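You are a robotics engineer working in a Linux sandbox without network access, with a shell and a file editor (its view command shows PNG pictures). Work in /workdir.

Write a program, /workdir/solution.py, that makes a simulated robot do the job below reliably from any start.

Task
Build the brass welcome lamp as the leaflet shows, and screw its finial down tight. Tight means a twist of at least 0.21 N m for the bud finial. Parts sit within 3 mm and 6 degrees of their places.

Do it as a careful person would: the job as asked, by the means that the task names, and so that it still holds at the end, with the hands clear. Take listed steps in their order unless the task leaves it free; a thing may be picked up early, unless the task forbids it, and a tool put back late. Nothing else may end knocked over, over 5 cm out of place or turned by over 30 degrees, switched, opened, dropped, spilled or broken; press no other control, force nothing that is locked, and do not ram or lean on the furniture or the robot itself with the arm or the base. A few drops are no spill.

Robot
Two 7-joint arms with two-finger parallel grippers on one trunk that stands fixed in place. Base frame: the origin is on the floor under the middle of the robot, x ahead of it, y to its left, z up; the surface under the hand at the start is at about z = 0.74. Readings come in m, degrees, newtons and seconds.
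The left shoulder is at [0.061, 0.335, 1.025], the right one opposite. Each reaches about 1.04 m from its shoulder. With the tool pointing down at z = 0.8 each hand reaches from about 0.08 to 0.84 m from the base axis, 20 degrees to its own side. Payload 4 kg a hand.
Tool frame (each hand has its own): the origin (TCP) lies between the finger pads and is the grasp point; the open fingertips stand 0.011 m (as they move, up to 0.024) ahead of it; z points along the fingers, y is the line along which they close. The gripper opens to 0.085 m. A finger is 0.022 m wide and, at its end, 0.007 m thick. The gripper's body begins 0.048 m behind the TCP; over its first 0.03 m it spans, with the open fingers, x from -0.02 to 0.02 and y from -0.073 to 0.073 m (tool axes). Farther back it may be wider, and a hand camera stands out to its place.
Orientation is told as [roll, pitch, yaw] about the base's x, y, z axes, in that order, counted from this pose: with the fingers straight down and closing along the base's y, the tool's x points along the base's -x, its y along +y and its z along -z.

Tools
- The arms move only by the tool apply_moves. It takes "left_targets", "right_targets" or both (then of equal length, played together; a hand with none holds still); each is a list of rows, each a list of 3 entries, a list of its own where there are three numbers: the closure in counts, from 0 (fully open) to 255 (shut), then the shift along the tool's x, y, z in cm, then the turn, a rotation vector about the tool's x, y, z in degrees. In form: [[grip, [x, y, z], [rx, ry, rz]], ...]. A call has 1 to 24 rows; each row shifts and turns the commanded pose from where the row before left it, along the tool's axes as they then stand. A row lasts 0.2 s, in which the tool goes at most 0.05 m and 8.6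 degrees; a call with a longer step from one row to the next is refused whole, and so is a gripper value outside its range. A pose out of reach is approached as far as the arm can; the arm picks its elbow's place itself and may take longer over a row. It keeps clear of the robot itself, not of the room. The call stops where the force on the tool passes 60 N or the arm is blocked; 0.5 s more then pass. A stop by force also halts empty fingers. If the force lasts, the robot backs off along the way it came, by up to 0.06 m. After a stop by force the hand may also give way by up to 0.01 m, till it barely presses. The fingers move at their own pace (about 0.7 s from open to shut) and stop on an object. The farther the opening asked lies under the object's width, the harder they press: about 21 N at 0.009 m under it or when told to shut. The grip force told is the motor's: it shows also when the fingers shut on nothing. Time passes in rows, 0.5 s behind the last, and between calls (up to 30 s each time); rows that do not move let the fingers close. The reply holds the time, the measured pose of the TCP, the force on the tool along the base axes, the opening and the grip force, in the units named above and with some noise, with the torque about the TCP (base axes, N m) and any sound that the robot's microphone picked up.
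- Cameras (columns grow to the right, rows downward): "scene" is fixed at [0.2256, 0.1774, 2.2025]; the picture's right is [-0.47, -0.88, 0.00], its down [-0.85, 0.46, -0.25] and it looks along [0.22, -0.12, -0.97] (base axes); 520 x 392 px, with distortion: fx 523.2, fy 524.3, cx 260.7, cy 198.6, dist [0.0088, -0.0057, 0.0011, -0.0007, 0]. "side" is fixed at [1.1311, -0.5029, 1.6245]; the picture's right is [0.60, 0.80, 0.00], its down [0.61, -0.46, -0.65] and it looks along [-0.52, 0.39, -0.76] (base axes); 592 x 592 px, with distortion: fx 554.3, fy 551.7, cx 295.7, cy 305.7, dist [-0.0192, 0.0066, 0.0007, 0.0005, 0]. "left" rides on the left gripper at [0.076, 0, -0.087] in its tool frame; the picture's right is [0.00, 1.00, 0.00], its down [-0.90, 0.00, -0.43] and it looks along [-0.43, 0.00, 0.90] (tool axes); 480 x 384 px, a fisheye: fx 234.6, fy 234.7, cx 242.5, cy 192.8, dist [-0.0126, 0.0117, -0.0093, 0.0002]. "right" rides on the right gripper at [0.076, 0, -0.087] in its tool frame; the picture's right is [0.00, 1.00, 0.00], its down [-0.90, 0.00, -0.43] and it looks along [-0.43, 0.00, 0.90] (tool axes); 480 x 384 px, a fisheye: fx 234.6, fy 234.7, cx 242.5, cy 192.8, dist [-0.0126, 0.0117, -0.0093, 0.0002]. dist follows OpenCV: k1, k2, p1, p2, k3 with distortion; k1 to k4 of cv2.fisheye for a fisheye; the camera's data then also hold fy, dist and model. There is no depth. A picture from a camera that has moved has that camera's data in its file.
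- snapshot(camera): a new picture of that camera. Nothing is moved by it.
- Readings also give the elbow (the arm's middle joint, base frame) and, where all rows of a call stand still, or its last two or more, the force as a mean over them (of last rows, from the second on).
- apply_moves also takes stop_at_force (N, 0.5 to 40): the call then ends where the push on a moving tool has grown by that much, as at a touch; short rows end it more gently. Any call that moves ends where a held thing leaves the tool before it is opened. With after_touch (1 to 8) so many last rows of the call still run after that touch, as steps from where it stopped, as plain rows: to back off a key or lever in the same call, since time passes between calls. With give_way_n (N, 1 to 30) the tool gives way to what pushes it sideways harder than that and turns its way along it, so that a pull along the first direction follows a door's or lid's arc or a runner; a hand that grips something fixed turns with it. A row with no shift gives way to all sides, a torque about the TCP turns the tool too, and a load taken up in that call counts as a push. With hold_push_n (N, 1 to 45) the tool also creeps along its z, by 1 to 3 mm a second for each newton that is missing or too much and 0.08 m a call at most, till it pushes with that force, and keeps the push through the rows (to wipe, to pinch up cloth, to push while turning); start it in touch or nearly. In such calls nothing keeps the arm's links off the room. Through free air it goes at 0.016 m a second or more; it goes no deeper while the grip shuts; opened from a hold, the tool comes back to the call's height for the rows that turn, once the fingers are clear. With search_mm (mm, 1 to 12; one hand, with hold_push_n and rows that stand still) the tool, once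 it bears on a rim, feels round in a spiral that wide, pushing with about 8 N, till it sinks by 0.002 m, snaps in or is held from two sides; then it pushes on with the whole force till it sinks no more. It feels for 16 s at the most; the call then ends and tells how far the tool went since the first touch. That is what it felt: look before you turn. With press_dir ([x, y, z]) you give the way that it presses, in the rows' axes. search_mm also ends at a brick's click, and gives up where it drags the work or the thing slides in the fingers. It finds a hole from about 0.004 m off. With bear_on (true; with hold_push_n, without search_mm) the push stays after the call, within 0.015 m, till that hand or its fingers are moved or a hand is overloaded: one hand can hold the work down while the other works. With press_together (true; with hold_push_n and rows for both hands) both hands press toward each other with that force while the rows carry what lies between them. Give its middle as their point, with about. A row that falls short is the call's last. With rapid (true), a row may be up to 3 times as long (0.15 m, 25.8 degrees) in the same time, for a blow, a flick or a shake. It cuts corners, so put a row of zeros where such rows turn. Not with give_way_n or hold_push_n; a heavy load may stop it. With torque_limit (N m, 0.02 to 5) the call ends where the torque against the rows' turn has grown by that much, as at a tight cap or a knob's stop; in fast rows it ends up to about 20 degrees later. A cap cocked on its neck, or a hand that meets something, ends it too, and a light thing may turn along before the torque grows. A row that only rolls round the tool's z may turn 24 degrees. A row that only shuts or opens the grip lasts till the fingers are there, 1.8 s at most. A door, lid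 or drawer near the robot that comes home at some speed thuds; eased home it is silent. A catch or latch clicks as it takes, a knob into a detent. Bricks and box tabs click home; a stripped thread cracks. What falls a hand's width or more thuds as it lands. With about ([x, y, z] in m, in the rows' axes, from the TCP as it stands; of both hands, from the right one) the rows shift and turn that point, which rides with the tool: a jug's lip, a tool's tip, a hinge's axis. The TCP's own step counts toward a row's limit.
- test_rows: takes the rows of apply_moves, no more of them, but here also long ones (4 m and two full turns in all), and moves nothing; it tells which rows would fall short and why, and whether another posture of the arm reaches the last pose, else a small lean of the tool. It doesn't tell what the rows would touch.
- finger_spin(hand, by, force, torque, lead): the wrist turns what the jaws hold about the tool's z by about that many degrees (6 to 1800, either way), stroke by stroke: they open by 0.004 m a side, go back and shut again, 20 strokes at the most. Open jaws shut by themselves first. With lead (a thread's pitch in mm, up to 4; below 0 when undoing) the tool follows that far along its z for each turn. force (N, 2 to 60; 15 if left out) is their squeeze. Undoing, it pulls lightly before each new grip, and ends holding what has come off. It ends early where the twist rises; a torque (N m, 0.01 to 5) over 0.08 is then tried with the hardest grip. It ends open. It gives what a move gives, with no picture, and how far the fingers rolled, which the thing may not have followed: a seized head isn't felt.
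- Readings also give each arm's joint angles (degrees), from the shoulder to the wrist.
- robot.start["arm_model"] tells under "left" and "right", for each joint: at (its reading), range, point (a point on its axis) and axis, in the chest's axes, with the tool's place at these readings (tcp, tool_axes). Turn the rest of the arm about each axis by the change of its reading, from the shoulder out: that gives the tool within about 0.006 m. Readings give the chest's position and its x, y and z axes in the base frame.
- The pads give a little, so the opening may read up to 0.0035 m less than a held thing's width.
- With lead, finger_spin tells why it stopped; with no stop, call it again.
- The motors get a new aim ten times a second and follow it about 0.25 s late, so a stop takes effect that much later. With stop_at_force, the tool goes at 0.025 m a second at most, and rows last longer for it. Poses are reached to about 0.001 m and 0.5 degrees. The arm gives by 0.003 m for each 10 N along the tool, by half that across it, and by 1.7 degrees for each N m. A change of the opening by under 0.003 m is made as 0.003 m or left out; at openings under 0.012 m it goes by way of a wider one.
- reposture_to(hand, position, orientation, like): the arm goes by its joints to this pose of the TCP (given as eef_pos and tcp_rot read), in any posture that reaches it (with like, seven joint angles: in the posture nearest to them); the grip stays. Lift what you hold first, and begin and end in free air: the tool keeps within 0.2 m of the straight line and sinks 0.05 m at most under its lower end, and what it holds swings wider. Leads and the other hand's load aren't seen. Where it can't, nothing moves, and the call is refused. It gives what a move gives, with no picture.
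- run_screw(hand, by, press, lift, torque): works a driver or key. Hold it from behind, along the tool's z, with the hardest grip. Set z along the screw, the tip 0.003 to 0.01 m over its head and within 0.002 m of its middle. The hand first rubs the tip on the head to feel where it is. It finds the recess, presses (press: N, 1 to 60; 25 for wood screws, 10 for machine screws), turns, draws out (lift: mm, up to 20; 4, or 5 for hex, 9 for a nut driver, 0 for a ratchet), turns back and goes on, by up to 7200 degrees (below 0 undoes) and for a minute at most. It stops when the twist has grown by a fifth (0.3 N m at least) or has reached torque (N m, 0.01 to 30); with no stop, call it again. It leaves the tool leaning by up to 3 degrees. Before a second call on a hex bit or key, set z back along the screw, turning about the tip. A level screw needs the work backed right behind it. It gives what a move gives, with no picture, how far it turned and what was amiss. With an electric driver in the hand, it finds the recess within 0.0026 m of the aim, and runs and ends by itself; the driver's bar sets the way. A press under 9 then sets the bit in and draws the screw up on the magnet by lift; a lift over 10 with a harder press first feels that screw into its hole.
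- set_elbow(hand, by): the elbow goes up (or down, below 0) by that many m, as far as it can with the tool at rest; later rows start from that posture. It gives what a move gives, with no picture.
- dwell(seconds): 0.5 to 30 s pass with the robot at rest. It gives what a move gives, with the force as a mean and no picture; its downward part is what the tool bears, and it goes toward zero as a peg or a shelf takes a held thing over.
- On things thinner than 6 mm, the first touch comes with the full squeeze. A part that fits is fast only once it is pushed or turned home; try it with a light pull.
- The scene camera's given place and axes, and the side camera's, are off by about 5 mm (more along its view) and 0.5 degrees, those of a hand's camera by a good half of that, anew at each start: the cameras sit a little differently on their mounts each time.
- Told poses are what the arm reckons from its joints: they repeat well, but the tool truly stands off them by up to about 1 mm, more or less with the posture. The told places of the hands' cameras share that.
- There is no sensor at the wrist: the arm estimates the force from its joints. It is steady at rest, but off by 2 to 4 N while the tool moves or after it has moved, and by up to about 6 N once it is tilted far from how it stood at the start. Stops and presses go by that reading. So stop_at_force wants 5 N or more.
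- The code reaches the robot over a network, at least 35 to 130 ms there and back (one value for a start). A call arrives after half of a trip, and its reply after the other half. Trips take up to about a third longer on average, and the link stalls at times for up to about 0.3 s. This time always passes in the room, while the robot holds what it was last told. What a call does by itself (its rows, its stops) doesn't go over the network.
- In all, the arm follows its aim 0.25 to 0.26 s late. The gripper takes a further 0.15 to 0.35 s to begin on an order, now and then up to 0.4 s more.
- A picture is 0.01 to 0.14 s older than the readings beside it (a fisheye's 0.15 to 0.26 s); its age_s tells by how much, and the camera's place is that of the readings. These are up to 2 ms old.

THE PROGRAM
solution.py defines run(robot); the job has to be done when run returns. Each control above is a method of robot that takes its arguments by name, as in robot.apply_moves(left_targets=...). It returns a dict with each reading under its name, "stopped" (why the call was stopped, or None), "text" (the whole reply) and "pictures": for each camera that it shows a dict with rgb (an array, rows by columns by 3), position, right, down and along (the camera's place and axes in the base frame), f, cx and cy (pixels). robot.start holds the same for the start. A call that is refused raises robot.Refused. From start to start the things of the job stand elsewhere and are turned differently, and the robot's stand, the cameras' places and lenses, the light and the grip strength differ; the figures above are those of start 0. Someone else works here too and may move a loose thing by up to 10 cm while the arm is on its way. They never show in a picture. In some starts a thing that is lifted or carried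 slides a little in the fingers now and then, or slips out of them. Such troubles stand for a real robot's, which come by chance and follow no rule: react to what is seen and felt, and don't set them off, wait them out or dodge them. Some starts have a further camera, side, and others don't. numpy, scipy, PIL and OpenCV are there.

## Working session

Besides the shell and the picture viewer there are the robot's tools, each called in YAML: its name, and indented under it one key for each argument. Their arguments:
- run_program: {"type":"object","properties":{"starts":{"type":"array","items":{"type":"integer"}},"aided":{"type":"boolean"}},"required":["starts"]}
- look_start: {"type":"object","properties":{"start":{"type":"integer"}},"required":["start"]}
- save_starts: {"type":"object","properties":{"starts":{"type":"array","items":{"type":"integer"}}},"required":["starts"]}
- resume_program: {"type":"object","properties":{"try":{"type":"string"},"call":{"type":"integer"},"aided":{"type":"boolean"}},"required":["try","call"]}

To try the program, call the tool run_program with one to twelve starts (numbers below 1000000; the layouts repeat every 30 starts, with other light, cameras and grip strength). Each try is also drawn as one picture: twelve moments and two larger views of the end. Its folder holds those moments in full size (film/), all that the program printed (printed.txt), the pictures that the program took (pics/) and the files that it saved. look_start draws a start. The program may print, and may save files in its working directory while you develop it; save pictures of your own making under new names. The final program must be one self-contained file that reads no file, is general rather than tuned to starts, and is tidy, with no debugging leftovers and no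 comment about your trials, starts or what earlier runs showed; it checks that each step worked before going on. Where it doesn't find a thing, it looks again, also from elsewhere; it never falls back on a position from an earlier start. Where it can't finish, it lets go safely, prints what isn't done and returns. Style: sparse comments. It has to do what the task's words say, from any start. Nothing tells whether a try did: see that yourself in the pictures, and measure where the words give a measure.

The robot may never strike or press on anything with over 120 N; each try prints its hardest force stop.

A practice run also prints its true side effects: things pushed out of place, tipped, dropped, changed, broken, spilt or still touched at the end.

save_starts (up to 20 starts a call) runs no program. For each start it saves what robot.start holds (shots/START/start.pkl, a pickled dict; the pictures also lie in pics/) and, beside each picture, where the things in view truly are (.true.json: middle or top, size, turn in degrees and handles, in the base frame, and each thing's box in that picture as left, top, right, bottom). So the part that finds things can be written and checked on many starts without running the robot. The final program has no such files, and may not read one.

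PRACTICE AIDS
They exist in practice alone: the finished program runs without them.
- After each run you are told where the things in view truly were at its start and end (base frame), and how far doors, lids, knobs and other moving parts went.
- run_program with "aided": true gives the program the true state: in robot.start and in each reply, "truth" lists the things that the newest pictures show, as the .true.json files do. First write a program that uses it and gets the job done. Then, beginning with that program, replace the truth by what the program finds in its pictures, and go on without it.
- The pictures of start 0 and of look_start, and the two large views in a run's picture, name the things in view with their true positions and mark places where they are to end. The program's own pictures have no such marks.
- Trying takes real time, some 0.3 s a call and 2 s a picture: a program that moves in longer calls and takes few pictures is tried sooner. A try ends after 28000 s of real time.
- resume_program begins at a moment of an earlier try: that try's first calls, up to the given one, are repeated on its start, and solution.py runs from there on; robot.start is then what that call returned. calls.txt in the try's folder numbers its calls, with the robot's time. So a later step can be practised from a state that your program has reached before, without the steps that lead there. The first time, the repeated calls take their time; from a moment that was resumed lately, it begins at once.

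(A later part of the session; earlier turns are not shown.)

```bash
cd /workdir && cat src/f_plan.py src/e_hand.py
```

```text
# ---------------------------------------------------------------- grips and plans

Grip = collections.namedtuple('Grip', 'pose width opening cost')
Plan = collections.namedtuple('Plan', 'hand part grip way')
SPINS = [turn(Z, angle) for angle in range(0, 360, 15)]
PITCHES = (0, 20, -20, -32, -40, 45, -45)
ANY_PITCH = range(-165, 181, 15)
HOVER = 60.0
STEEPEST = 53.0


def pinches(width, point, depth, pitches=PITCHES, corner=0, spare=14.0, frame=np.eye(4), cost=0.0):
    """Grips with the point that far behind the fingertips, near the pads' low (corner 1) or high (-1) corner."""
    grips = []
    for pitch in pitches:
        on_pad = -9 * corner * np.clip(pitch / 25, -1, 1), 0, tip_depth(width) - depth
        pose = frame @ shift(point) @ turn(Y, pitch) @ DOWN @ inverse(shift(on_pad))
        slant = wrap(pitch, 90) if abs(pitch) > 70 else pitch
        grips.append(Grip(pose, width, min(width + spare, FULL_OPENING), cost + (slant / 55) ** 2))
    return grips


def all_round(*families):
    return [grip._replace(pose=spin @ grip.pose) for grips in families for grip in grips for spin in SPINS]


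def either_way(*families):
    return [grip._replace(pose=grip.pose @ turn(Z, roll)) for grips in families for grip in grips for roll in (0, 180)]


def lengthwise(rest):
    """Upright grips on the two ends of an arm that lies on its side."""
    grips = []
    for z, yaw in itertools.product(range(12, 23, 2), (-6, -3, 0, 3, 6)):
        end = shift(carry(rest, (ARM.low[0], 0, z))) @ turn(Z, heading(rest[:3, 0]) + 90)
        frame = inverse(rest) @ end @ shift(0, -40, 0) @ turn(Z, yaw)
        across, along, _ = uncarry(frame, ARM.skin).T
        along = along[np.abs(across) < 11]
        grips += pinches(80, (0, (along.min() + along.max()) / 2, 0), 2.6, (0,), frame=frame, cost=0.5 + abs(yaw) / 20)
    return grips


def endwise(shape):
    """Grips on the two ends of a round part that lies on its side."""
    frame = shift(shape.centre[2] * Z) @ turn(X, 90)
    return either_way(pinches(shape.high[2], 0 * Z, 4, (0,), spare=10, frame=frame, cost=1.0))


def edgewise(width, x, z, depth, pitches, yaw=0, **options):
    """Grips that close in the plane of an arm that lies on either side."""
    frames = (shift(x, 0, z) @ turn(X, side * 90) @ turn(Z, side * yaw) for side in (1, -1))
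    return [grip for frame in frames for grip in pinches(width, 0 * Z, depth, pitches, frame=frame, **options)]


GRIPS = {
    FOOT: all_round(pinches(8, 62 * Z, 12, (-40, -48), spare=28)),
    BELL: all_round(pinches(29.4, 33 * Z, 7)),
    LARGE_DISH: all_round(pinches(26, 9 * Z, 2.5, corner=1)),
    BALL: all_round(pinches(38, 20 * Z, 8)),
    HUB: all_round(pinches(78, 6 * Z, 2.5, corner=1)),
    CAP: all_round(pinches(63, 4.5 * Z, 2.5, corner=1, spare=10)),
    SPOOL: all_round(pinches(28, 43.6 * Z, 7)),
    SMALL_DISH: all_round(pinches(26, 11 * Z, 2.5, corner=1, spare=10)),
    FINIAL: all_round(pinches(32, 17.5 * Z, 7, (0,))),
    CUP: all_round(pinches(38, 21 * Z, 6)),
    ARM: either_way(pinches(ARM_WIDTH, (16, 0, 20), 3, (0, 16, 30), spare=13),
                    pinches(ARM_WIDTH, (25, 0, 27), 7, (-16, 0, 16, 30, 44), spare=13, cost=0.4)),
}
SPARE_GRIPS = {
    BELL: all_round(pinches(45, 5 * Z, 5, ANY_PITCH, cost=0.3), pinches(29.4, 33 * Z, 4, (60, -60, 75, -75)),
                    endwise(BELL)),
    BALL: all_round(pinches(38, 20 * Z, 8, ANY_PITCH, cost=0.3), endwise(BALL)),
    HUB: all_round(*(pinches(78, 10 * Z, 2.5, ANY_PITCH, corner, cost=0.3) for corner in (1, -1))),
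    CAP: all_round(*(pinches(63, 4 * Z, 2.5, ANY_PITCH, corner, cost=0.3) for corner in (1, -1))),
    SPOOL: all_round(pinches(28, 43.6 * Z, 5, ANY_PITCH, cost=0.3), endwise(SPOOL)),
    FINIAL: all_round(pinches(32, 17.5 * Z, 7, (42, -42, 47, -47)), pinches(32, 17.5 * Z, 7, ANY_PITCH, cost=0.3),
                      endwise(FINIAL)),
    CUP: all_round(pinches(38, 21 * Z, 5, ANY_PITCH, cost=0.3),
                   *(pinches(38, 21 * Z, 3, (120, -120, 135, -135, 150, -150, 180), corner, cost=0.6)
                     for corner in (1, -1))),
    ARM: either_way(*map(lengthwise, ARM.rests[1:]),
                    *(pinches(width, point, depth, range(-64, 49, 16), spare=10, cost=0.5) for width, point, depth in (
                        (ARM_WIDTH, (22, 0, 24), 4), (ARM_WIDTH, (36, 0, 28), 5), (22, (PEG_AT, 0, 26), 4))),
                    edgewise(20.7, PEG_AT, 26.6, 5, range(-39, 52, 15), corner=0.5, spare=10, cost=0.8),
                    edgewise(TENON_HEIGHT, 0, TENON_HEIGHT / 2, 2.7, (-39, -24, 36, 51), corner=1, spare=10, cost=0.8),
                    edgewise(13.6, 0, 4, 0.8, (-35, -45), 90, corner=1, spare=8, cost=1.2)),
}
PRESSES = all_round(pinches(0, 0 * Z, 0, corner=0.8, spare=0))
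TENON_GRIPS = either_way(edgewise(TENON_HEIGHT, -3, TENON_HEIGHT / 2, 3.4, (6,)))


def same_pinch(first, second):
    """Whether the fingertips close on about the same place and along the same line in both poses."""
    return length(carry(first, 18 * Z) - carry(second, 18 * Z)) < 15 and abs(first[:3, 1] @ second[:3, 1]) > 0.975


class Passage:
    """Rates the straight way on which a hand comes to a pose to grip or to let go."""

    def __init__(self, things, own, distance, margin, slack=0.0, tried=()):
        self.things, self.own, self.tried = Obstacles(things), Obstacles(own), tried
        self.distance, self.margin, self.slack, self.known = distance, margin, slack, {}

    def remembered(self, rate, hand, tool, way, *more):
        key = rate.__name__, hand.name, (tool.round(2) + 0.0).tobytes(), way[2] == 1, *more
            self.known[key] = rate(hand, tool, way, *more)

    def strain(self, hand, tool, way):
        if tilt_of(tool) > STEEPEST + 3 * self.slack:
            return math.inf
        return max(hand.strain(tool), hand.strain(shift(way * self.distance) @ tool))

    def tightness(self, hand, tool, way, width, opening):
        poses = [shift(way * far) @ tool for far in np.linspace(0, self.distance, int(self.distance / 18) + 2)]
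        alike = [other for other in self.tried if same_pinch(tool, other)]
        lowest = min(table_clearance(tool, width), table_clearance(tool, opening))
        if len(alike) > 2 or lowest < 0.4 - self.slack / 2 or not hand.reaches(poses):
            return math.inf
        least, own = self.things.clearance(hand, tool, width), 4.0
        for pose in poses:
            least = min(least, self.things.clearance(hand, pose, opening))
            own = min(own, self.own.clearance(hand, pose, opening))
            if min(least - self.margin, own - 0.4) < -self.slack:
                return math.inf
        repeats = sum(length(rotation_of(inverse(tool) @ other)) < 8 for other in alike)
        return 2 * (1 - least / FAR) ** 3 + 1.5 * (1 - own / 4) ** 2 + 2 * repeats


def cheapest(options):
    """Each option is a choice and the passages that it takes; they are looked at closely only while they can win."""
    rated = [(cost + sum(passage.remembered(passage.strain, *where[:3]) for passage, *where in passages),
              choice, passages) for cost, choice, passages in options]
    least, best = math.inf, None
    for cost, choice, passages in sorted(rated, key=lambda entry: entry[0]):
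        if cost >= least:
            break
        for passage, *where in passages:
            if cost < least:
                cost += passage.remembered(passage.tightness, *where)
        if cost < least:
            least, best = cost, choice
    return least, best


def all_grips(shape):
    return GRIPS[shape] + SPARE_GRIPS.get(shape, [])


def rolled(shape, pose):
    """The poses in which a part that lies in that pose looks the same."""
    return [pose] if shape is ARM or abs(pose[2, 2]) > 0.99 else [pose @ spin for spin in SPINS]


def can_rest(shape, rest, grip):
    """Whether the grip can set its part down in that way."""
    tools = (pose @ grip.pose for pose in rolled(shape, above(rest, TABLE)))
    return any(tilt_of(tool) < STEEPEST and table_clearance(tool, grip.width) > 0.4 for tool in tools)


@functools.cache
def resting_grips(shape, count):
    return [grip for grip in all_grips(shape) if any(can_rest(shape, rest, grip) for rest in shape.rests[:count])]


def righting_grips(part):
    """The grips that can set the part down upright, or at least more so than it lies."""
    better = [tilt_of(rest @ DOWN) < tilt_of(part.pose @ DOWN) - 20 for rest in part.shape.rests]
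    return resting_grips(part.shape, max(sum(better), 1)) + TENON_GRIPS * (part.shape is ARM)


def ways_to_take(hands, part, grips, passage):
    for hand in hands:
        for grip in grips:
            tool = part.pose @ grip.pose
            for cost, way in ((0.0, Z), (1.5, -tool[:3, 2])):
                if passage.remembered(passage.strain, hand, tool, way) < math.inf:
                    yield grip.cost + cost, Plan(hand, part, grip, way), [(passage, hand, tool, way, *grip[1:3])]


def ways_to_carry(takes, goals, leaving):
    for cost, plan, passages in takes:
        for goal in goals:
            tool = goal @ plan.grip.pose
            if tool[2, 2] < -0.5 and leaving.remembered(leaving.strain, plan.hand, tool, Z) < math.inf:
                yield cost, plan, passages + [(leaving, plan.hand, tool, Z, *plan.grip[1:3])]


def hands_apart(first, second):
    """Whether two hands can come to these grips on one part, and leave them, without touching."""
    backs = [shift(-far * Z) for far in (0, 15, 30)]
    pairs = [(first.pose, second.pose @ back) for back in backs] + [(first.pose @ back, second.pose) for back in backs]
    return all(gripper(second.opening).distance(carry(inverse(b) @ a, gripper(first.opening).skin)).min() > 5
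               for a, b in pairs)


def ways_to_meet(giver, given, taker, grips, passage):
    """Poses in the air at which the taker, coming from its own side, can grip what the giver holds."""
    for grip in filter(functools.partial(hands_apart, given), grips):
        first, second = given.pose[:3, 2], grip.pose[:3, 2]
        up, left, axes = -unit(first + second), unit(second - first) * giver.side, np.eye(4)
        axes[:3, :3] = np.cross(left, up), left, up
        for x, y, z, yaw in itertools.product((420, 500, 580), range(-240, 241, 120), (110, 190, 270), (-25, 0, 25)):
            pose = shift(x, y, TABLE + z) @ turn(Z, yaw) @ axes
            passages = [(passage, hand, pose @ each.pose, -(pose @ each.pose)[:3, 2], *each[1:3])
                        for hand, each in ((giver, given), (taker, grip))]
            yield grip.cost + z / 200, (pose, grip), passages

# ---------------------------------------------------------------- moving a hand

DOWN = np.diag([-1.0, 1, -1, 1])
UPPER_ARM, FOREARM, WRIST = 420.8, 314.3, 309.5
MID_RANGE = np.array([0, 0, 0, 81.2, 0, 61, 0])
HALF_RANGE = np.array([95, 180, 1, 57.7, 120, 49, 158])
LEVERS = np.array([13, 13, 0, 10, 5.5, 5.5, 5])


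class Setback(Exception):
    """A step went wrong in a way that a fresh look may mend."""


def tilt_of(tool):
    return angle_between(tool[:3, 2], -Z)


def above(pose, height):
    return shift(height * Z) @ pose


class Hand:
    def __init__(self, robot, name):
        self.robot, self.name, self.readings = robot, name, robot.start
        self.side = 1 if name == 'left' else -1
        self.shoulder = np.array(robot.start['chest position']) * 1000 + [60, 330 * self.side, 0]
        self.home = shift(380, 480 * self.side, 1110) @ turn(Z, 180) @ DOWN
        self.camera = Camera(robot.start['pictures'][name], self.pose)
        self.asked, self.held, self.grip, self.way_out = self.opening, None, None, None

    def reading(self, name):
        return self.readings[f'{self.name}_{name}']

    @property
    def pose(self):
        roll, pitch, yaw = self.reading('tcp_rot')
        return shift(np.array(self.reading('eef_pos')) * 1000) @ turn(Z, yaw) @ turn(Y, pitch) @ turn(X, roll) @ DOWN

    @property
    def opening(self):
        return min(self.reading('width') * 1000, FULL_OPENING)

    def posture(self, tool):
        """The joint angles for that pose with the elbow up."""
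        way = tool[:3, 3] - WRIST * tool[:3, 2] - self.shoulder
        azimuth, span = heading(way), min(max(math.sqrt(way @ way), 110), 735)
        lean = math.degrees(math.atan2(math.hypot(way[0], way[1]), way[2])
                            - math.acos((UPPER_ARM ** 2 + span ** 2 - FOREARM ** 2) / (2 * UPPER_ARM * span)))
        bend = math.degrees(math.acos((span ** 2 - UPPER_ARM ** 2 - FOREARM ** 2) / (2 * UPPER_ARM * FOREARM)))
        wrist = (turn(Y, -lean - bend) @ turn(Z, -azimuth) @ tool)[:3, :3]
        flex = math.degrees(math.acos(min(wrist[2, 2], 1)))
        return np.array([azimuth, lean, 0, bend, heading(wrist[:2, 2]), flex, heading((wrist[2, 0], -wrist[2, 1]))])

    def tool_at(self, angles):
        azimuth, lean, _, bend, twist, flex, roll = angles
        elbow = shift(self.shoulder) @ turn(Z, azimuth) @ turn(Y, lean) @ shift(UPPER_ARM * Z) @ turn(Y, bend)
        return elbow @ shift(FOREARM * Z) @ turn(Z, twist) @ turn(Y, flex) @ turn(Z, roll - 180) @ shift(WRIST * Z)

    def strain(self, tool):
        """About 0 in the middle of the joints' ranges, 1 and more near their ends, infinite beyond."""
        if length(tool[:3, 3] - WRIST * tool[:3, 2] - self.shoulder) > 721:
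            return math.inf
        angles = self.posture(tool)
        if (np.abs(angles - MID_RANGE) > HALF_RANGE).any():
            return math.inf
        return (((angles - MID_RANGE) / (0.95 * HALF_RANGE)) ** 4).sum()

    def reaches(self, poses):
        return all(self.strain(pose) < math.inf for pose in poses)

    def forearm(self, tool):
        """Points along the forearm, in the tool frame."""
        twist, flex, roll = self.posture(tool)[4:]
        way = (turn(Z, 180 - roll) @ turn(Y, -flex))[:3, 2]
        return -WRIST * Z - np.outer((50, 120, 190), way)

    def call(self, control, /, **arguments):
        try:
            self.readings = getattr(self.robot, control)(**arguments)
        except self.robot.Refused as reason:
            raise Setback(f'a move was refused: {reason}') from None
        note_call(self, control, arguments)  #DEV
        stopped = self.readings['stopped']
        if self.held and (self.opening < self.grip.width - 5.5 or 'left the tool' in (stopped or '')):
            self.held = None
            raise Setback(f'the {self.name} hand lost what it held')
        return stopped

    def row(self, start, end):
        step = inverse(start) @ end
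        count = round(255 * (1 - np.clip(self.asked / FULL_OPENING, 0, 1)))
        return [count, (step[:3, 3] / 10).tolist(), rotation_of(step).tolist()]

    def send(self, poses, **options):
        poses = [self.pose, *poses]
        rows = [self.row(start, end) for start, end in zip(poses, poses[1:])]
        for first in range(0, len(rows), 24):
            stopped = self.call('apply_moves', **{f'{self.name}_targets': rows[first:first + 24]}, **options)
            if stopped:
                return stopped
        return None

    def follow(self, poses):
        stopped = self.send(poses)
        if not stopped and 5 < length(self.pose[:3, 3] - poses[-1][:3, 3]) < 30:
            stopped = self.send(between(self.pose, poses[-1], 8.0))
        if stopped or length(self.pose[:3, 3] - poses[-1][:3, 3]) > 10:
            raise Setback(f'the {self.name} hand did not get through: {stopped}')

    def move(self, goal, step=25.0):
        self.follow(between(self.pose, goal, step))

    def settle(self, goal, tolerance=0.35):
        for _ in range(4):
            error = step_between(self.pose, goal, np.zeros(3))
            if length(error[:3]) < tolerance and length(error[3:]) < 0.4:
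                break
            self.move(goal, 10.0)

    def come_down(self, goal):
        """Stops just over the goal, in steps that each make good the last one's error."""
        for height, step in ((9, 10.0), (6.5, 3.0), (4.5, 3.0), (2.5, 3.0)):
            self.move(above(goal, height), step)

    def feel(self, goal, force, step):
        """Moves till the goal or a touch, and tells whether there was a touch."""
        return bool(self.send(between(self.pose, goal, step), stop_at_force=force))

    def press_down(self, level):
        """Lowers the held part with no pull to the side, and tells whether it came to rest at about that level."""
        for _ in range(4):
            if self.pose[2, 3] > level + 6:
                self.feel(above(self.pose, level + 4 - self.pose[2, 3]), 9, 5.0)
        for force in (6, 9, 12):
            self.feel(above(self.pose, max(level - 3 - self.pose[2, 3], -10)), force, 0.7)
            note('seated', self.pose[2, 3] - level)  #DEV
            if self.pose[2, 3] < level + 1.8:
                break
        return self.pose[2, 3] < level + 2.8

    def set_opening(self, opening):
        self.asked = opening
        self.send([self.pose])

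    def spin(self, angle, torque):
        """Screws what lies between the fingers down by that angle, and tells whether the twist stopped it."""
        stopped = self.call('finger_spin', hand=self.name, by=angle, force=20, torque=torque, lead=PITCH)
        self.asked = self.opening
        return 'twist' in (stopped or '')

    def let_go(self):
        self.held = None
        if self.grip:
            self.set_opening(max(self.grip.opening, self.opening))
        self.grip = None

    def back_out(self):
        """Goes straight to the pose from which the hand came into a tight place."""
        if self.way_out is not None:
            self.move(self.way_out, 8.0 if self.held else 12.0)
        self.way_out = None

    def view(self, rgb, tool):
        return View(rgb, self.camera, tool, gripper(self.opening + 1.5 * bool(self.held)), self.held)

    def look(self):
        self.send([self.pose])
        rgb = np.asarray(self.robot.snapshot(camera=self.name)['pictures'][self.name]['rgb'])
        CALLS[0] += 1  #DEV
        view = self.view(rgb, self.pose)
        note_view(view)  #DEV
        return view

    def straighten(self):
        """Brings the arm home in the posture that the plans assume."""
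        angles = self.posture(self.home) * [-self.side, 1, 1, 1, self.side, 1, self.side]
        self.call('reposture_to', hand=self.name, position=(self.home[:3, 3] / 1000).tolist(),
                  orientation=[0, 0, 180], like=angles.tolist())

    def as_thing(self):
        return Thing(gripper(self.opening), self.pose)


# ---------------------------------------------------------------- keeping clear

FAR = 14.0
CRUISE = TABLE + 110


def table_clearance(tool, opening):
    shape = gripper(opening)
    return (carry(tool, shape.corners)[..., 2].min(1) - shape.room).min() - TABLE


class Obstacles:
    def __init__(self, things):
        self.skins = [carry(thing.pose, thing.shape.skin) for thing in things]
        self.centres = np.array([thing.centre for thing in things]).reshape(-1, 3)
        self.radii = np.array([thing.shape.radius for thing in things])

    def clearance(self, hand, tool, opening, held=None):
        """How far the hand, its forearm and what it holds stay from the things, up to FAR."""
        shape, forearm = gripper(opening), hand.forearm(tool)
        lows, highs = np.r_[shape.lows, forearm - 50], np.r_[shape.highs, forearm + 50]
        room, least = np.r_[shape.room, 5, 5, 5], FAR
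        centres = uncarry(tool, self.centres)
        near = box_distance(centres[:, None], lows, highs) - self.radii[:, None] - room < FAR
        for index in np.flatnonzero(near.any(1)):
            boxes, points = near[index], uncarry(tool, self.skins[index])
            points = points[((points > lows[boxes].min(0) - 20) & (points < highs[boxes].max(0) + 20)).all(1)]
            if len(points):
                least = min(least, (box_distance(points[:, None], lows[boxes], highs[boxes]) - room[boxes]).min())
        if held:
            for index in np.flatnonzero(length(centres - held.centre) - self.radii < held.shape.radius + FAR):
                least = min(least, held.distance(uncarry(tool, self.skins[index])).min())
        return least

    def allow(self, hand, poses, margin):
        """Whether the hand can go through these poses without unwinding its wrist or coming too near."""
        if not hand.reaches(poses) or np.abs(np.diff([*map(hand.posture, poses)], axis=0)).max(initial=0) > 60:
            return False
        return all(self.clearance(hand, pose, hand.opening, hand.held) >= margin for pose in poses)


def lifted(hand, tool, level):
    """The pose raised to that level, and drawn toward the shoulder if it is then out of reach."""
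    tool = above(tool, max(level - tool[2, 3], 0))
    inward = unit((hand.shoulder - tool[:3, 3]) * [1, 1, 0])
    return next((pose for pose in (shift(inward * far) @ tool for far in range(0, 200, 20))
                 if hand.strain(pose) < 2.2), tool)


def route(hand, goal, obstacles):
    """Poses that lead the hand to the goal, as low and as direct as the things allow, or None."""
    start = hand.pose
    if not hand.reaches([goal]):
        return None

    def leg(first, last, margin):
        for winding in (0, 1) if margin > 8 else (0,):
            poses = between(first, last, 25.0 if hand.held else 35.0, winding)
            if obstacles.allow(hand, [first, *poses], margin):
                return poses
        return None

    margins = [min(obstacles.clearance(hand, pose, hand.opening, hand.held) - 1.5, 10) for pose in (start, goal)]
    lowest = max(min(start[2, 3], goal[2, 3]), CRUISE)
    for level in sorted({lowest, *(level for level in (930, 990, 1050, 1110) if level > lowest)}):
        stops, poses = [start, lifted(hand, start, level), lifted(hand, goal, level), goal], []
        for first, last, margin in zip(stops, stops[1:], (margins[0], 10, margins[1])):
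            part = leg(first, last, margin)
            if part is None:
                break
            poses += part
        else:
            return poses

    def free(pose):
        far = [length(pose[:3, 3] - end[:3, 3]) for end in (start, goal)]
        margin = min(10, margins[0] + 0.08 * far[0], margins[1] + 0.08 * far[1])
        floor = min(CRUISE, start[2, 3] + 0.3 * far[0], goal[2, 3] + 0.3 * far[1]) - 2
        inside = pose[2, 3] > floor and pose[0, 3] > 280 and tilt_of(pose) < 70
        return inside and obstacles.clearance(hand, pose, hand.opening, hand.held) >= margin

    return wander(hand, start, goal, free)


def wander(hand, start, goal, free):
    """A way of free poses, found by growing a tree of random steps from each end till the two meet."""

    def leg(first, last):
        count = int(np.abs(last - first) @ LEVERS / 20) + 1
        poses = [hand.tool_at(angles) for angles in np.linspace(first, last, count + 1)[1:]]
        return poses if all(free(pose) for phase in (2, 0, 1, 3) for pose in poses[phase::4]) else None

    random = np.random.default_rng(0)
    trees = [[(hand.posture(pose), [pose])] for pose in (start, goal)]
    for attempt in range(800):
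        tree, far_tree = trees[attempt % 2], trees[1 - attempt % 2]
        angles, poses = tree[int(len(tree) * random.random() ** 2)]
        aim = nudged(poses[-1], random.normal((0, 0, 35, 0, 0, 0), (45, 45, 35, 12, 12, 15)), poses[-1][:3, 3])
        step = hand.reaches([aim]) and leg(angles, hand.posture(aim))
        if step:
            tree.append((hand.posture(aim), poses + step))
            far_angles, far_poses = min(far_tree, key=lambda node: np.abs(node[0] - tree[-1][0]) @ LEVERS)
            link = leg(tree[-1][0], far_angles)
            if link:
                poses = poses + step + link + far_poses[-2::-1]
                poses = poses[::-1] if attempt % 2 else poses
                return poses[2:-1:2] + [goal]
    return None
```

```bash
cd /workdir && sed -n 311,451p src/g_job.py; cat top.py; cat st.py; cat drops.py
```

```text
    def get_rid(self, hand):
        """Sets the held part down in a roomy place, as upright as it can be."""
        part = Thing(hand.held.shape, hand.pose @ hand.held.pose)
        for rest, spot in itertools.product(part.shape.rests, self.spots(part)):
            seat = on_table(part.shape, [spot @ spin @ rest for spin in SPINS[::2]])
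            if self.pose_in(seat, hand) is not None:
                return self.put_down(hand, seat)
        raise Setback(f'there is no place for the {part.shape.name}')

    def lay_down(self, hand):
        """Lowers whatever the fingers hold till it touches the table, and lets go."""
        part = Thing(hand.held.shape, hand.pose @ hand.held.pose)
        for spot in self.spots(part):
            poses = route(hand, shift(spot[:3, 3] + 110 * Z - part.centre) @ hand.pose, self.surroundings(hand))
            if poses:
                hand.follow(poses)
                hand.way_out = hand.pose
                hand.feel(above(hand.pose, -table_clearance(hand.pose, hand.opening)), 6, 4.0)
                hand.let_go()
                hand.back_out()
                return
        raise Setback(f'there is no way to set the {part.shape.name} down')

    def rate_places(self, part, places):
        """The room that the part would have at these places, and a cost for crowding, table edges and long reach."""
        low, high = self.table
        others = cKDTree(np.concatenate([outline_of(thing) for thing in self.things(part)]))
        room = others.query(places)[0] - part.shape.radius
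        reach = np.min([length(places - hand.shoulder[:2]) for hand in self.hands], 0)
        edge = np.minimum(places - low, high - places).min(1)
        cost = 3 * np.maximum(1 - room / 70, 0) + 6 * np.maximum(1 - edge / 200, 0) ** 2
        return room, cost + ((reach - 480) / 150) ** 4 + length(places - part.centre[:2]) / 500

    def spots(self, part):
        """Good places for the part, clear of the lamp and of the foot's way to its site."""
        size = part.shape.radius
        places = lattice(self.table[0] + size + 25, self.table[1] - size - 25, 20.0)
        room, cost = self.rate_places(part, places)
        free = (room > 12) & (length(places - self.site) > 165 + size)
        free &= gap_to_lane(places, self.lamp[0].pose[:2, 3], self.site) > 85 + size
        chosen = []
        for place in places[free][np.argsort(cost[free])]:
            if all(length(place - other) > 45 for other in chosen):
                chosen.append(place)
        return [shift(*place, TABLE) for place in chosen[:60]]

    def can_take(self, part):
        """Whether a hand will get at the part, with a grip that can right it, when its turn comes."""
        lamp = lamp_before(Thing(FOOT, shift(*self.site, TABLE)), part.shape)
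        gone = [other for other in self.loose if STEPS.index(other.shape) < STEPS.index(part.shape)]
        taking = Passage(self.things(part, *self.lamp, *gone) + lamp, [part], HOVER, 3.5)
        return cheapest(ways_to_take(self.hands, part, righting_grips(part), taking))[0] < 5

    def set_aside(self, part, *tests):
        """Moves the part, as upright as can be, to where it passes the first test possible; False if nowhere."""
        here = part.pose
        if part.shape is ARM and here[2, 2] < 0.7 and self.hand_over(part):
            return True

        def passes(test, pose):
            part.pose = pose
            passed = has_moved(part, here, 40, 360) or abs(pose[2, 2] - here[2, 2]) > 0.3 or test is tests[0]
            passed = passed and test(part)
            part.pose = here
            return passed

        takes = ways_to_take(self.hands, part, all_grips(part.shape), self.taking(part))
        takes = [take for take in takes if cheapest([take])[1]]
        leaving = self.leaving(on_table(part.shape, []), part)
        for rest, test in itertools.product(part.shape.rests, tests):
            suited = [take for take in takes if can_rest(part.shape, rest, take[1].grip)]
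            for spot in self.spots(part)[:30] if suited else []:
                poses = [spot @ spin @ rest for spin in SPINS[::2]]
                if cheapest(ways_to_carry(suited, on_table(part.shape, poses).poses, leaving))[1] is None:
                    continue
                if abs(rest[2, 2]) > 0.99:
                    seat = on_table(part.shape, poses if passes(test, poses[0]) else [])
                else:
                    seat = on_table(part.shape, [pose for pose in poses if passes(test, pose)])
                _, plan = cheapest(ways_to_carry(suited, seat.poses, leaving))
                if plan:
                    note('SET ASIDE', part.shape.name, part.centre, 'to', seat.poses[0][:2, 3], plan.hand.name, plan.grip[1:], test.__name__, 'tilt', round(tilt_of(here @ DOWN)), round(tilt_of(rest @ DOWN)))  #DEV
                    if self.pick(plan):
                        self.put_down(plan.hand, seat)
                    return True
        return False

    def unblock(self, parts):
        """Moves one of these parts to a better place, or else a neighbour that hems it in."""
        for tests in ((self.can_add, self.can_take), (self.can_add, bool)):
            if any(self.set_aside(part, *tests) for part in parts):
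                return

        def gap(other):
            return min(length(other.centre - part.centre) for part in parts) - other.shape.radius

        def out_of_the_way(other):
            return gap(other) > 130 and self.can_take(other)

        neighbours = sorted((other for other in self.loose if other not in parts and gap(other) < 70), key=gap)
        if not any(self.set_aside(other, out_of_the_way) for other in neighbours):
            note('BOLDER', self.boldness)  #DEV
            self.boldness = (self.boldness + 1.5) % 6
            if not self.boldness:
                self.tried = []
                any(self.drag(part) for part in parts)
                raise Setback(f'the {parts[0].shape.name} lies where neither hand can take it')

    def drag(self, part):
        """Draws a part toward open space under the shut fingertips; False if they cannot get at it."""
        points = carry(part.pose, part.shape.skin)
        apart = length(points[:, :2] - part.centre[:2])
        points = points[apart < apart.min() + 9]
        top = Thing(part.shape, shift(*points[:, :2].mean(0), points[:, 2].max() + 2))
        ways = np.array([50 * spin[:3, 0] for spin in SPINS])
        way = shift(ways[self.rate_places(part, (part.centre + ways)[:, :2])[1].argmin()])
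        passage = Passage(self.things(part), [], HOVER, 2.0)
        _, plan = cheapest((cost, plan, passages + [(passage, plan.hand, way @ top.pose @ plan.grip.pose, Z, 0, 0)])
                           for cost, plan, passages in ways_to_take(self.hands, top, PRESSES, passage))
        if plan is None:
            return False
        hand, tool = plan.hand, top.pose @ plan.grip.pose
        note('DRAG', part.shape.name, part.centre, hand.name, way[:3, 3], round(tilt_of(tool)))  #DEV
        self.park(self.other(hand))
        hand.set_opening(0)
        self.travel(hand, shift(plan.way * HOVER) @ tool)
        hand.way_out = hand.pose
        if not hand.feel(tool, 6, 3.0):
            hand.feel(above(tool, max(1.5 - table_clearance(tool, 0), -10)), 6, 0.7)
        hand.move(above(hand.pose, -min(2.5, table_clearance(hand.pose, 0) - 1)), 1.0)
        hand.feel(way @ hand.pose, 25, 4.0)
        hand.way_out = above(hand.pose, HOVER)
        hand.back_out()
        return True

    def hand_over(self, part):
        """Stands up an arm that lies on its side: one hand lifts it by the tenon, the other takes it from there."""
        _, plan = cheapest(ways_to_take(self.hands, part, TENON_GRIPS, self.taking(part)))
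        if plan is None:
            return False
from st import *
def top(job,centre,span=220,extra=(),px=440):
    im=np.full((px,px,3),255,np.uint8); k=px/(2*span)
    def uv(p): return np.c_[px/2-(p[:,1]-centre[1])*k, px/2-(p[:,0]-centre[0])*k].astype(int)
    lo,hi=job.table; c=uv(np.array([lo,hi])); cv2.rectangle(im,tuple(map(int,c[0])),tuple(map(int,c[1])),(150,150,150),1)
    for t in job.things()+list(extra):
        p=carry(t.pose,t.shape.skin); p=p[np.argsort(p[:,2])]
        for (u,v),z in zip(uv(p),p[:,2]):
            h=min((z-TABLE)/200,1); col=(255*h,80,255*(1-h)) if t not in extra else (0,180,0)
            if 0<=u<px and 0<=v<px: cv2.circle(im,(int(u),int(v)),1,tuple(map(int,col)),-1)
    return im
if __name__=='__main__':
    ims=[]
    for run,call in (('035_start58',1626),('035_start61',1432),('035_start62',2127)):
        job=job_at(run,call); arms=[p for p in job.loose if p.shape is ARM]
        print(run,job.table,job.lamp[0].pose[:2,3],len(job.lamp),[(p.centre.round(),round(tilt_of(p.pose@DOWN)),round(heading(p.pose[:3,0]))) for p in arms])
        ims.append(top(job,arms[0].centre))
    cv2.imwrite('v/top.png',np.hstack(ims)[...,::-1])
from dev import *
import dev as _d; exec(open("/workdir/src/z_devlog.py").read().replace("LOG = open(\x27log.txt\x27, \x27w\x27)","LOG = sys.stdout"),vars(_d)); from dev import *
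class FakeRobot:
    def __init__(s,hands):
        s.start={'time':0,'text':'','stopped':None}
        for h in hands:
            n=h['name']; s.start.update({n+'_eef_pos':h['home'][:3,3]/1000,n+'_tcp_rot':[0,0,180],n+'_width':0.0853})
    def dwell(s,**k): return s.start
def job_at(run,call):
    st=pickle.load(open(f'/workdir/runs/{run}/states.pkl','rb'))[call]
    return restore(FakeRobot(st['hands']),st,call)

# practice only: lets parts fall during the carry, to exercise the recoveries
MAX_SETBACKS = 60
_send, _advance, RNG, DROPS, STUCK = Hand.send, Job.advance, [None], collections.Counter(), [0]
CHANCE = {BELL: 0.7, LARGE_DISH: 0.7, BALL: 0.6, HUB: 0.7, CAP: 0.7, SPOOL: 0.6, SMALL_DISH: 0.8, FINIAL: 0.6, ARM: 0.3, CUP: 0.35}
def send(self, poses, **options):
    if RNG[0] is None: RNG[0] = np.random.default_rng(int(abs(self.pose[:3, 3]).sum() * 1000))
    held = self.held
    if held and not hasattr(held, 'fuse'):
        held.fuse = int(RNG[0].integers(4, 19)) if RNG[0].random() < CHANCE[held.shape] / (1 + DROPS[held.shape] * (2 if held.shape not in (ARM, CUP) else 0.2)) and self.way_out is not None else 10 ** 6
    if held and options: held.fuse = 10 ** 6
    if held and len(poses) > 1:
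        if len(poses) > held.fuse:
            n = held.fuse
            if n: _send(self, poses[:n])
            DROPS[held.shape] += 1; note('DROP', held.shape.name, (self.pose @ held.pose)[:3, 3], 'tilt', round(tilt_of(self.pose @ held.pose @ DOWN)))
            self.asked, self.held = min(self.opening + 12, FULL_OPENING), None
            _send(self, poses[n:n + 3])
            raise Setback('dropped on purpose')
        held.fuse -= len(poses)
    return _send(self, poses, **options)
def advance(self):
    if self.unsure:
        STUCK[0] += 1
        if STUCK[0] > 9: raise KeyboardInterrupt
    n = len(self.lamp); _advance(self)
    if len(self.lamp) > n: STUCK[0] = 0
Hand.send, Job.advance, _run = send, advance, run
def run(robot):
    try: _run(robot)
    except KeyboardInterrupt: print('stuck')
    print('drops', {s.name: n for s, n in DROPS.items()})
```

```bash
cd /workdir && ls runs/038_start103 runs/038_start103/film | head -40; grep -v '^ \.' runs/038_start103/log.txt | grep -n -A60 'DROP hub cap' | cut -c1-260 | head -90
```

```text
runs/038_start103:
calls.txt
dump.pkl
film
film.png
log.txt
pics
printed.txt
solution.py
states.pkl

runs/038_start103/film:
00_0s.png
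01_62s.png
02_157s.png
03_253s.png
04_413s.png
05_695s.png
06_1055s.png
07_1307s.png
08_1609s.png
09_2030s.png
10_2576s.png
11_3076s.png
421:DROP hub cap [435.4 222.6 968.3] tilt 1
422-SETBACK dropped on purpose 
423-STEP survey call 1191 cpu 471 clock 2066 MB 334
424-SHOWS arm 0.81 [ 0.3 -0.4 -1.7 -0.6  1.   0.2]
425-SHOWS arm 0.79 [-0.5 -0.6 -0.7 -1.4 -0.2 -0. ]
426-SHOWS arm 0.74 [-1.5 -1.2 -1.9  0.  -0.6 -0.5]
427-SHOWS arm 0.74 [-0.3 -0.7 -1.6  0.9  0.1 -0.7]
428-SHOWS arm 0.76 [ 0.6 -0.6 -1.4  0.4  0.7 -0.2]
429-SHOWS arm 0.76 [-1.2  0.3 -1.6 -0.4 -1.   0.3]
430-SECOND LOOK oil cup [ 758.3 -149.6  752.9] 0.67 0.67 0 63
431-SECOND LOOK oil cup [ 751.8 -401.3  752.9] 0.66 0.66 0 0
432-SECOND LOOK oil cup [ 625.8 -197.9  752.7] 0.69 0.69 0 0
433-SECOND LOOK oil cup [ 631.3 -376.1  752.8] 0.68 0.67 0 0
434-SECOND LOOK oil cup [ 547.8 -185.8  752.7] 0.69 0.68 0 0
435-SECOND LOOK oil cup [ 647.2 -276.9  752.8] 0.68 0.67 0 0
436-SECOND LOOK hub cap [606.1  42.1 771.5] 0.62 0.63 90 90
437-SECOND LOOK finial [503.5  58.5 755.9] 0.48 0.62 90 118
438-survey [('oil cup', 758, -150, 753, 0.99, 0), ('oil cup', 752, -401, 753, 0.95, 0), ('oil cup', 626, -198, 753, 0.92, 0), ('oil cup', 631, -376, 753, 0.92, 0), ('oil cup', 548, -186, 753, 0.91, 0), ('oil cup', 647, -277, 753, 0.9, 0), ('spool sleeve', 541,
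439-STEP hub cap call 1246 cpu 516 clock 2171 MB 337
440-SET ASIDE hub cap [606.1  42.1 771.5] to [549.2 348.8] left (63, 77.0, 0.9694214876033058) can_add tilt 90 90
441-fit 197 grasp hub cap score 0.22 at [612.4  48.  771.5] moved [ 3.5 -0.5  0.   0.  -0.  -1.7] doubt [0.49, 0.74, 0.37]
442-SECOND LOOK hub cap [609.4  41.7 771.5] 0.26 0.29 90 90
443-fit 198 confirm hub cap score 0.22 at [612.4  48.1 771.5] moved [-0.1  0.1 -0.   0.  -0.   0.9] doubt [0.5, 0.73, 0.36]
444-SETBACK the hub cap is not where it was expected 
445-STEP survey call 1258 cpu 524 clock 2216 MB 337
446-SHOWS arm 0.79 [ 0.5 -0.1 -1.9 -0.6  0.3  0.5]
447-SHOWS arm 0.77 [-0.4 -0.5 -0.9 -1.5 -0.1 -0. ]
448-SHOWS arm 0.76 [-1.2 -1.3 -2.6  0.4 -1.1 -0.4]
449-SHOWS arm 0.78 [-0.3 -0.2 -1.7  0.8 -0.1 -1.2]
450-SHOWS arm 0.78 [ 1.2 -0.6 -1.8  0.8  1.  -0.5]
451-SHOWS arm 0.75 [-1.2  0.7 -1.5 -0.3 -1.1  0.5]
452-SECOND LOOK oil cup [ 758.6 -149.8  752.9] 0.68 0.70 0 61
453-SECOND LOOK oil cup [ 647.  -276.6  752.8] 0.67 0.67 0 0
454-SECOND LOOK oil cup [ 752.2 -401.4  752.9] 0.66 0.66 0 0
455-SECOND LOOK oil cup [ 625.8 -197.6  752.8] 0.66 0.65 0 0
456-SECOND LOOK oil cup [ 630.9 -375.6  752.7] 0.67 0.66 0 0
457-SECOND LOOK oil cup [ 547.8 -185.9  752.6] 0.66 0.65 0 0
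458-SECOND LOOK hub cap [559.6 -70.6 771.4] 0.52 0.61 90 82
459-SECOND LOOK finial [503.   58.1 756. ] 0.46 0.58 90 117
460-survey [('oil cup', 759, -150, 753, 0.99, 0), ('oil cup', 647, -277, 753, 0.91, 0), ('oil cup', 752, -401, 753, 0.91, 0), ('oil cup', 626, -198, 753, 0.91, 0), ('oil cup', 631, -376, 753, 0.9, 0), ('oil cup', 548, -186, 753, 0.88, 0), ('spool sleeve', 541,
461-STEP hub cap call 1316 cpu 568 clock 2330 MB 353
462-BOLDER 0.0
463-STEP hub cap call 1316 cpu 579 clock 2343 MB 353
464-ADD hub cap [560.2 -67.  771.4] right [63.  73.   0.7] cost 4.32 way [-0.2 -0.6  0.8]
465-fit 199 grasp hub cap score 0.28 at [563.7 -64.1 770.3] moved [ 1.2 -3.7 -0.1 -1.  -0.1 -3. ] doubt [0.78, 1.47, 0.61]
466-SECOND LOOK hub cap [561.  -70.5 771.4] 0.29 0.37 81 93
467-fit 200 confirm hub cap score 0.28 at [563.6 -64.1 770.3] moved [-0.   0.  -0.   0.1  0.   0.3] doubt [0.78, 1.48, 0.61]
468-SETBACK the hub cap is not where it was expected 
469-STEP survey call 1324 cpu 580 clock 2371 MB 353
470-SHOWS arm 0.73 [ 0.2 -0.2 -1.4 -0.7  0.7  0.2]
471-SHOWS arm 0.78 [-0.4 -0.8 -1.1 -1.6 -0.2  0.2]
472-SHOWS arm 0.75 [-1.2 -1.1 -2.4  0.4 -0.7 -0.5]
473-SHOWS arm 0.77 [-0.4 -0.4 -2.1  0.8 -0.1 -1.4]
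474-SHOWS arm 0.77 [ 0.7 -0.7 -1.6  0.5  1.1 -0.4]
475-SHOWS arm 0.70 [-1.3  0.4 -1.4 -0.2 -0.6  0.4]
476-SECOND LOOK oil cup [ 758.3 -149.1  752.8] 0.69 0.71 0 64
477-SECOND LOOK oil cup [ 751.8 -401.7  752.9] 0.65 0.65 0 0
478-SECOND LOOK oil cup [ 647.4 -277.1  752.8] 0.67 0.66 0 0
479-SECOND LOOK oil cup [ 631.3 -376.   752.8] 0.66 0.66 0 0
480-SECOND LOOK oil cup [ 625.8 -197.7  752.8] 0.68 0.68 0 0
481-SECOND LOOK oil cup [ 547.7 -185.9  752.7] 0.64 0.63 0 0
```

```bash
cd /workdir && python3 -c "
import cv2,numpy as np
ims=[cv2.imread(f'runs/038_start103/film/{n}') for n in ('09_2030s.png','10_2576s.png','11_3076s.png')]
print([i.shape for i in ims])
cv2.imwrite('v/m.png',np.hstack(ims))
"; grep -v '^ \.' runs/038_start103/log.txt | grep -E 'SECOND LOOK hub cap|STEP survey' | cut -c1-120; cat dump.py | head -40
```

```text
[(400, 640, 3), (400, 640, 3), (400, 640, 3)]
STEP survey call 6 cpu 1 clock 11 MB 179
SECOND LOOK hub cap [423.5 243.7 746.8] 0.68 0.68 0 0
STEP survey call 142 cpu 152 clock 550 MB 270
STEP survey call 219 cpu 200 clock 667 MB 287
STEP survey call 342 cpu 247 clock 872 MB 287
STEP survey call 665 cpu 302 clock 1307 MB 296
STEP survey call 924 cpu 369 clock 1648 MB 311
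STEP survey call 1065 cpu 423 clock 1874 MB 330
STEP survey call 1191 cpu 471 clock 2066 MB 334
SECOND LOOK hub cap [606.1  42.1 771.5] 0.62 0.63 90 90
SECOND LOOK hub cap [609.4  41.7 771.5] 0.26 0.29 90 90
STEP survey call 1258 cpu 524 clock 2216 MB 337
SECOND LOOK hub cap [559.6 -70.6 771.4] 0.52 0.61 90 82
SECOND LOOK hub cap [561.  -70.5 771.4] 0.29 0.37 81 93
STEP survey call 1324 cpu 580 clock 2371 MB 353
SECOND LOOK hub cap [587.4  51.4 771.4] 0.61 0.63 90 89
SECOND LOOK hub cap [587.3  50.1 771.4] 0.45 0.54 90 96
SECOND LOOK hub cap [578.5  46.  771.4] 0.27 0.35 96 89
STEP survey call 1400 cpu 645 clock 2592 MB 353
SECOND LOOK hub cap [605.9  42.3 771.5] 0.61 0.59 90 89
SECOND LOOK hub cap [605.2  43.2 771.5] 0.27 0.32 90 90
STEP survey call 1467 cpu 701 clock 2761 MB 355
SECOND LOOK hub cap [556.6 -66.3 771.5] 0.54 0.57 90 84
SECOND LOOK hub cap [559.1 -66.7 771.5] 0.27 0.36 90 94
STEP survey call 1538 cpu 756 clock 2928 MB 360
SECOND LOOK hub cap [588.6  52.  771.4] 0.58 0.60 90 87
SECOND LOOK hub cap [586.9  49.9 771.4] 0.44 0.58 90 99
SECOND LOOK hub cap [574.4  46.6 771.5] 0.30 0.54 101 180
STEP survey call 1645 cpu 831 clock 3190 MB 370
SECOND LOOK hub cap [607.4  41.6 771.5] 0.60 0.61 90 89
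SECOND LOOK hub cap [608.3  42.3 771.5] 0.27 0.32 90 90
STEP survey call 1712 cpu 870 clock 3338 MB 380
SECOND LOOK hub cap [559.8 -70.4 771.5] 0.50 0.58 90 86
SECOND LOOK hub cap [563.8 -75.7 771.3] 0.27 0.31 88 93
STEP survey call 1778 cpu 903 clock 3477 MB 386
SECOND LOOK hub cap [587.5  51.6 771.4] 0.61 0.65 90 86
SECOND LOOK hub cap [583.1  49.6 771.4] 0.50 0.52 90 94
SECOND LOOK hub cap [577.7  51.9 771.4] 0.26 0.36 90 86
STEP survey call 1854 cpu 945 clock 3639 MB 393
"""python3 dump.py RUN fit [fit...] : overlays of recorded fits -> v/d.png"""
from dev import *
SH={s.name:s for s in (*KIT,RACK,LEAFLET)}
Camera.size=np.array([480,384])
def load_dump(run):
    D=pickle.load(open(f'/workdir/runs/{run}/dump.pkl','rb')); C={}
    for n,c in D['cameras'].items(): C[n]=Camera.__new__(Camera); vars(C[n]).update(c)
    class Lazy(dict):
        def __missing__(s,n):
            v=D['views'][n]; s[n]=View(cv2.imdecode(v['rgb'],1),C[v['hand']],v['tool'],gripper(v['opening']),v['held'] and Thing(SH[v['held'][0]],v['held'][1])); s[n].number=n; return s[n]
    return D,C,Lazy()
def get_fit(D,V,k):
    f=D['fits'][k]; views=[V[n].in_tool_frame() if f['local'] else V[n] for n in f['views']]
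    return Thing(SH[f['shape']],f['pose'],f['spread']),views,[Thing(SH[n],p) for n,p in f['others'] if not np.allclose(p,f['before']) and not np.allclose(p,f['pose'])]
def surveys(run):
    """lists of the views of each survey"""
    D,C,V=load_dump(run); L=open(f'/workdir/runs/{run}/log.txt').read().split('\n'); out=[]; last=0
    for l in L:
        if l.startswith(' .'): last=int(l.split()[0][1:])
        if l.startswith('survey'): out.append([n for n in sorted(D['views']) if n<=last+1][-16:])
    return D,C,V,out
if __name__=='__main__':
    D,C,V=load_dump(sys.argv[1]); ims=[]
    for k in sys.argv[2:]:
        k,_,sel=k.partition(':'); t,views,others=get_fit(D,V,int(k))
        if sel: views=[views[int(c)] for c in sel]
        for v in views:
            im=draw(v,[t],others,size=(400,400)); cv2.putText(im,f'{k}/{v.number}',(3,14),0,0.5,(255,255,255),1); ims.append(im)
    mont(ims,'/workdir/v/d.png',min(3,len(ims)))
```

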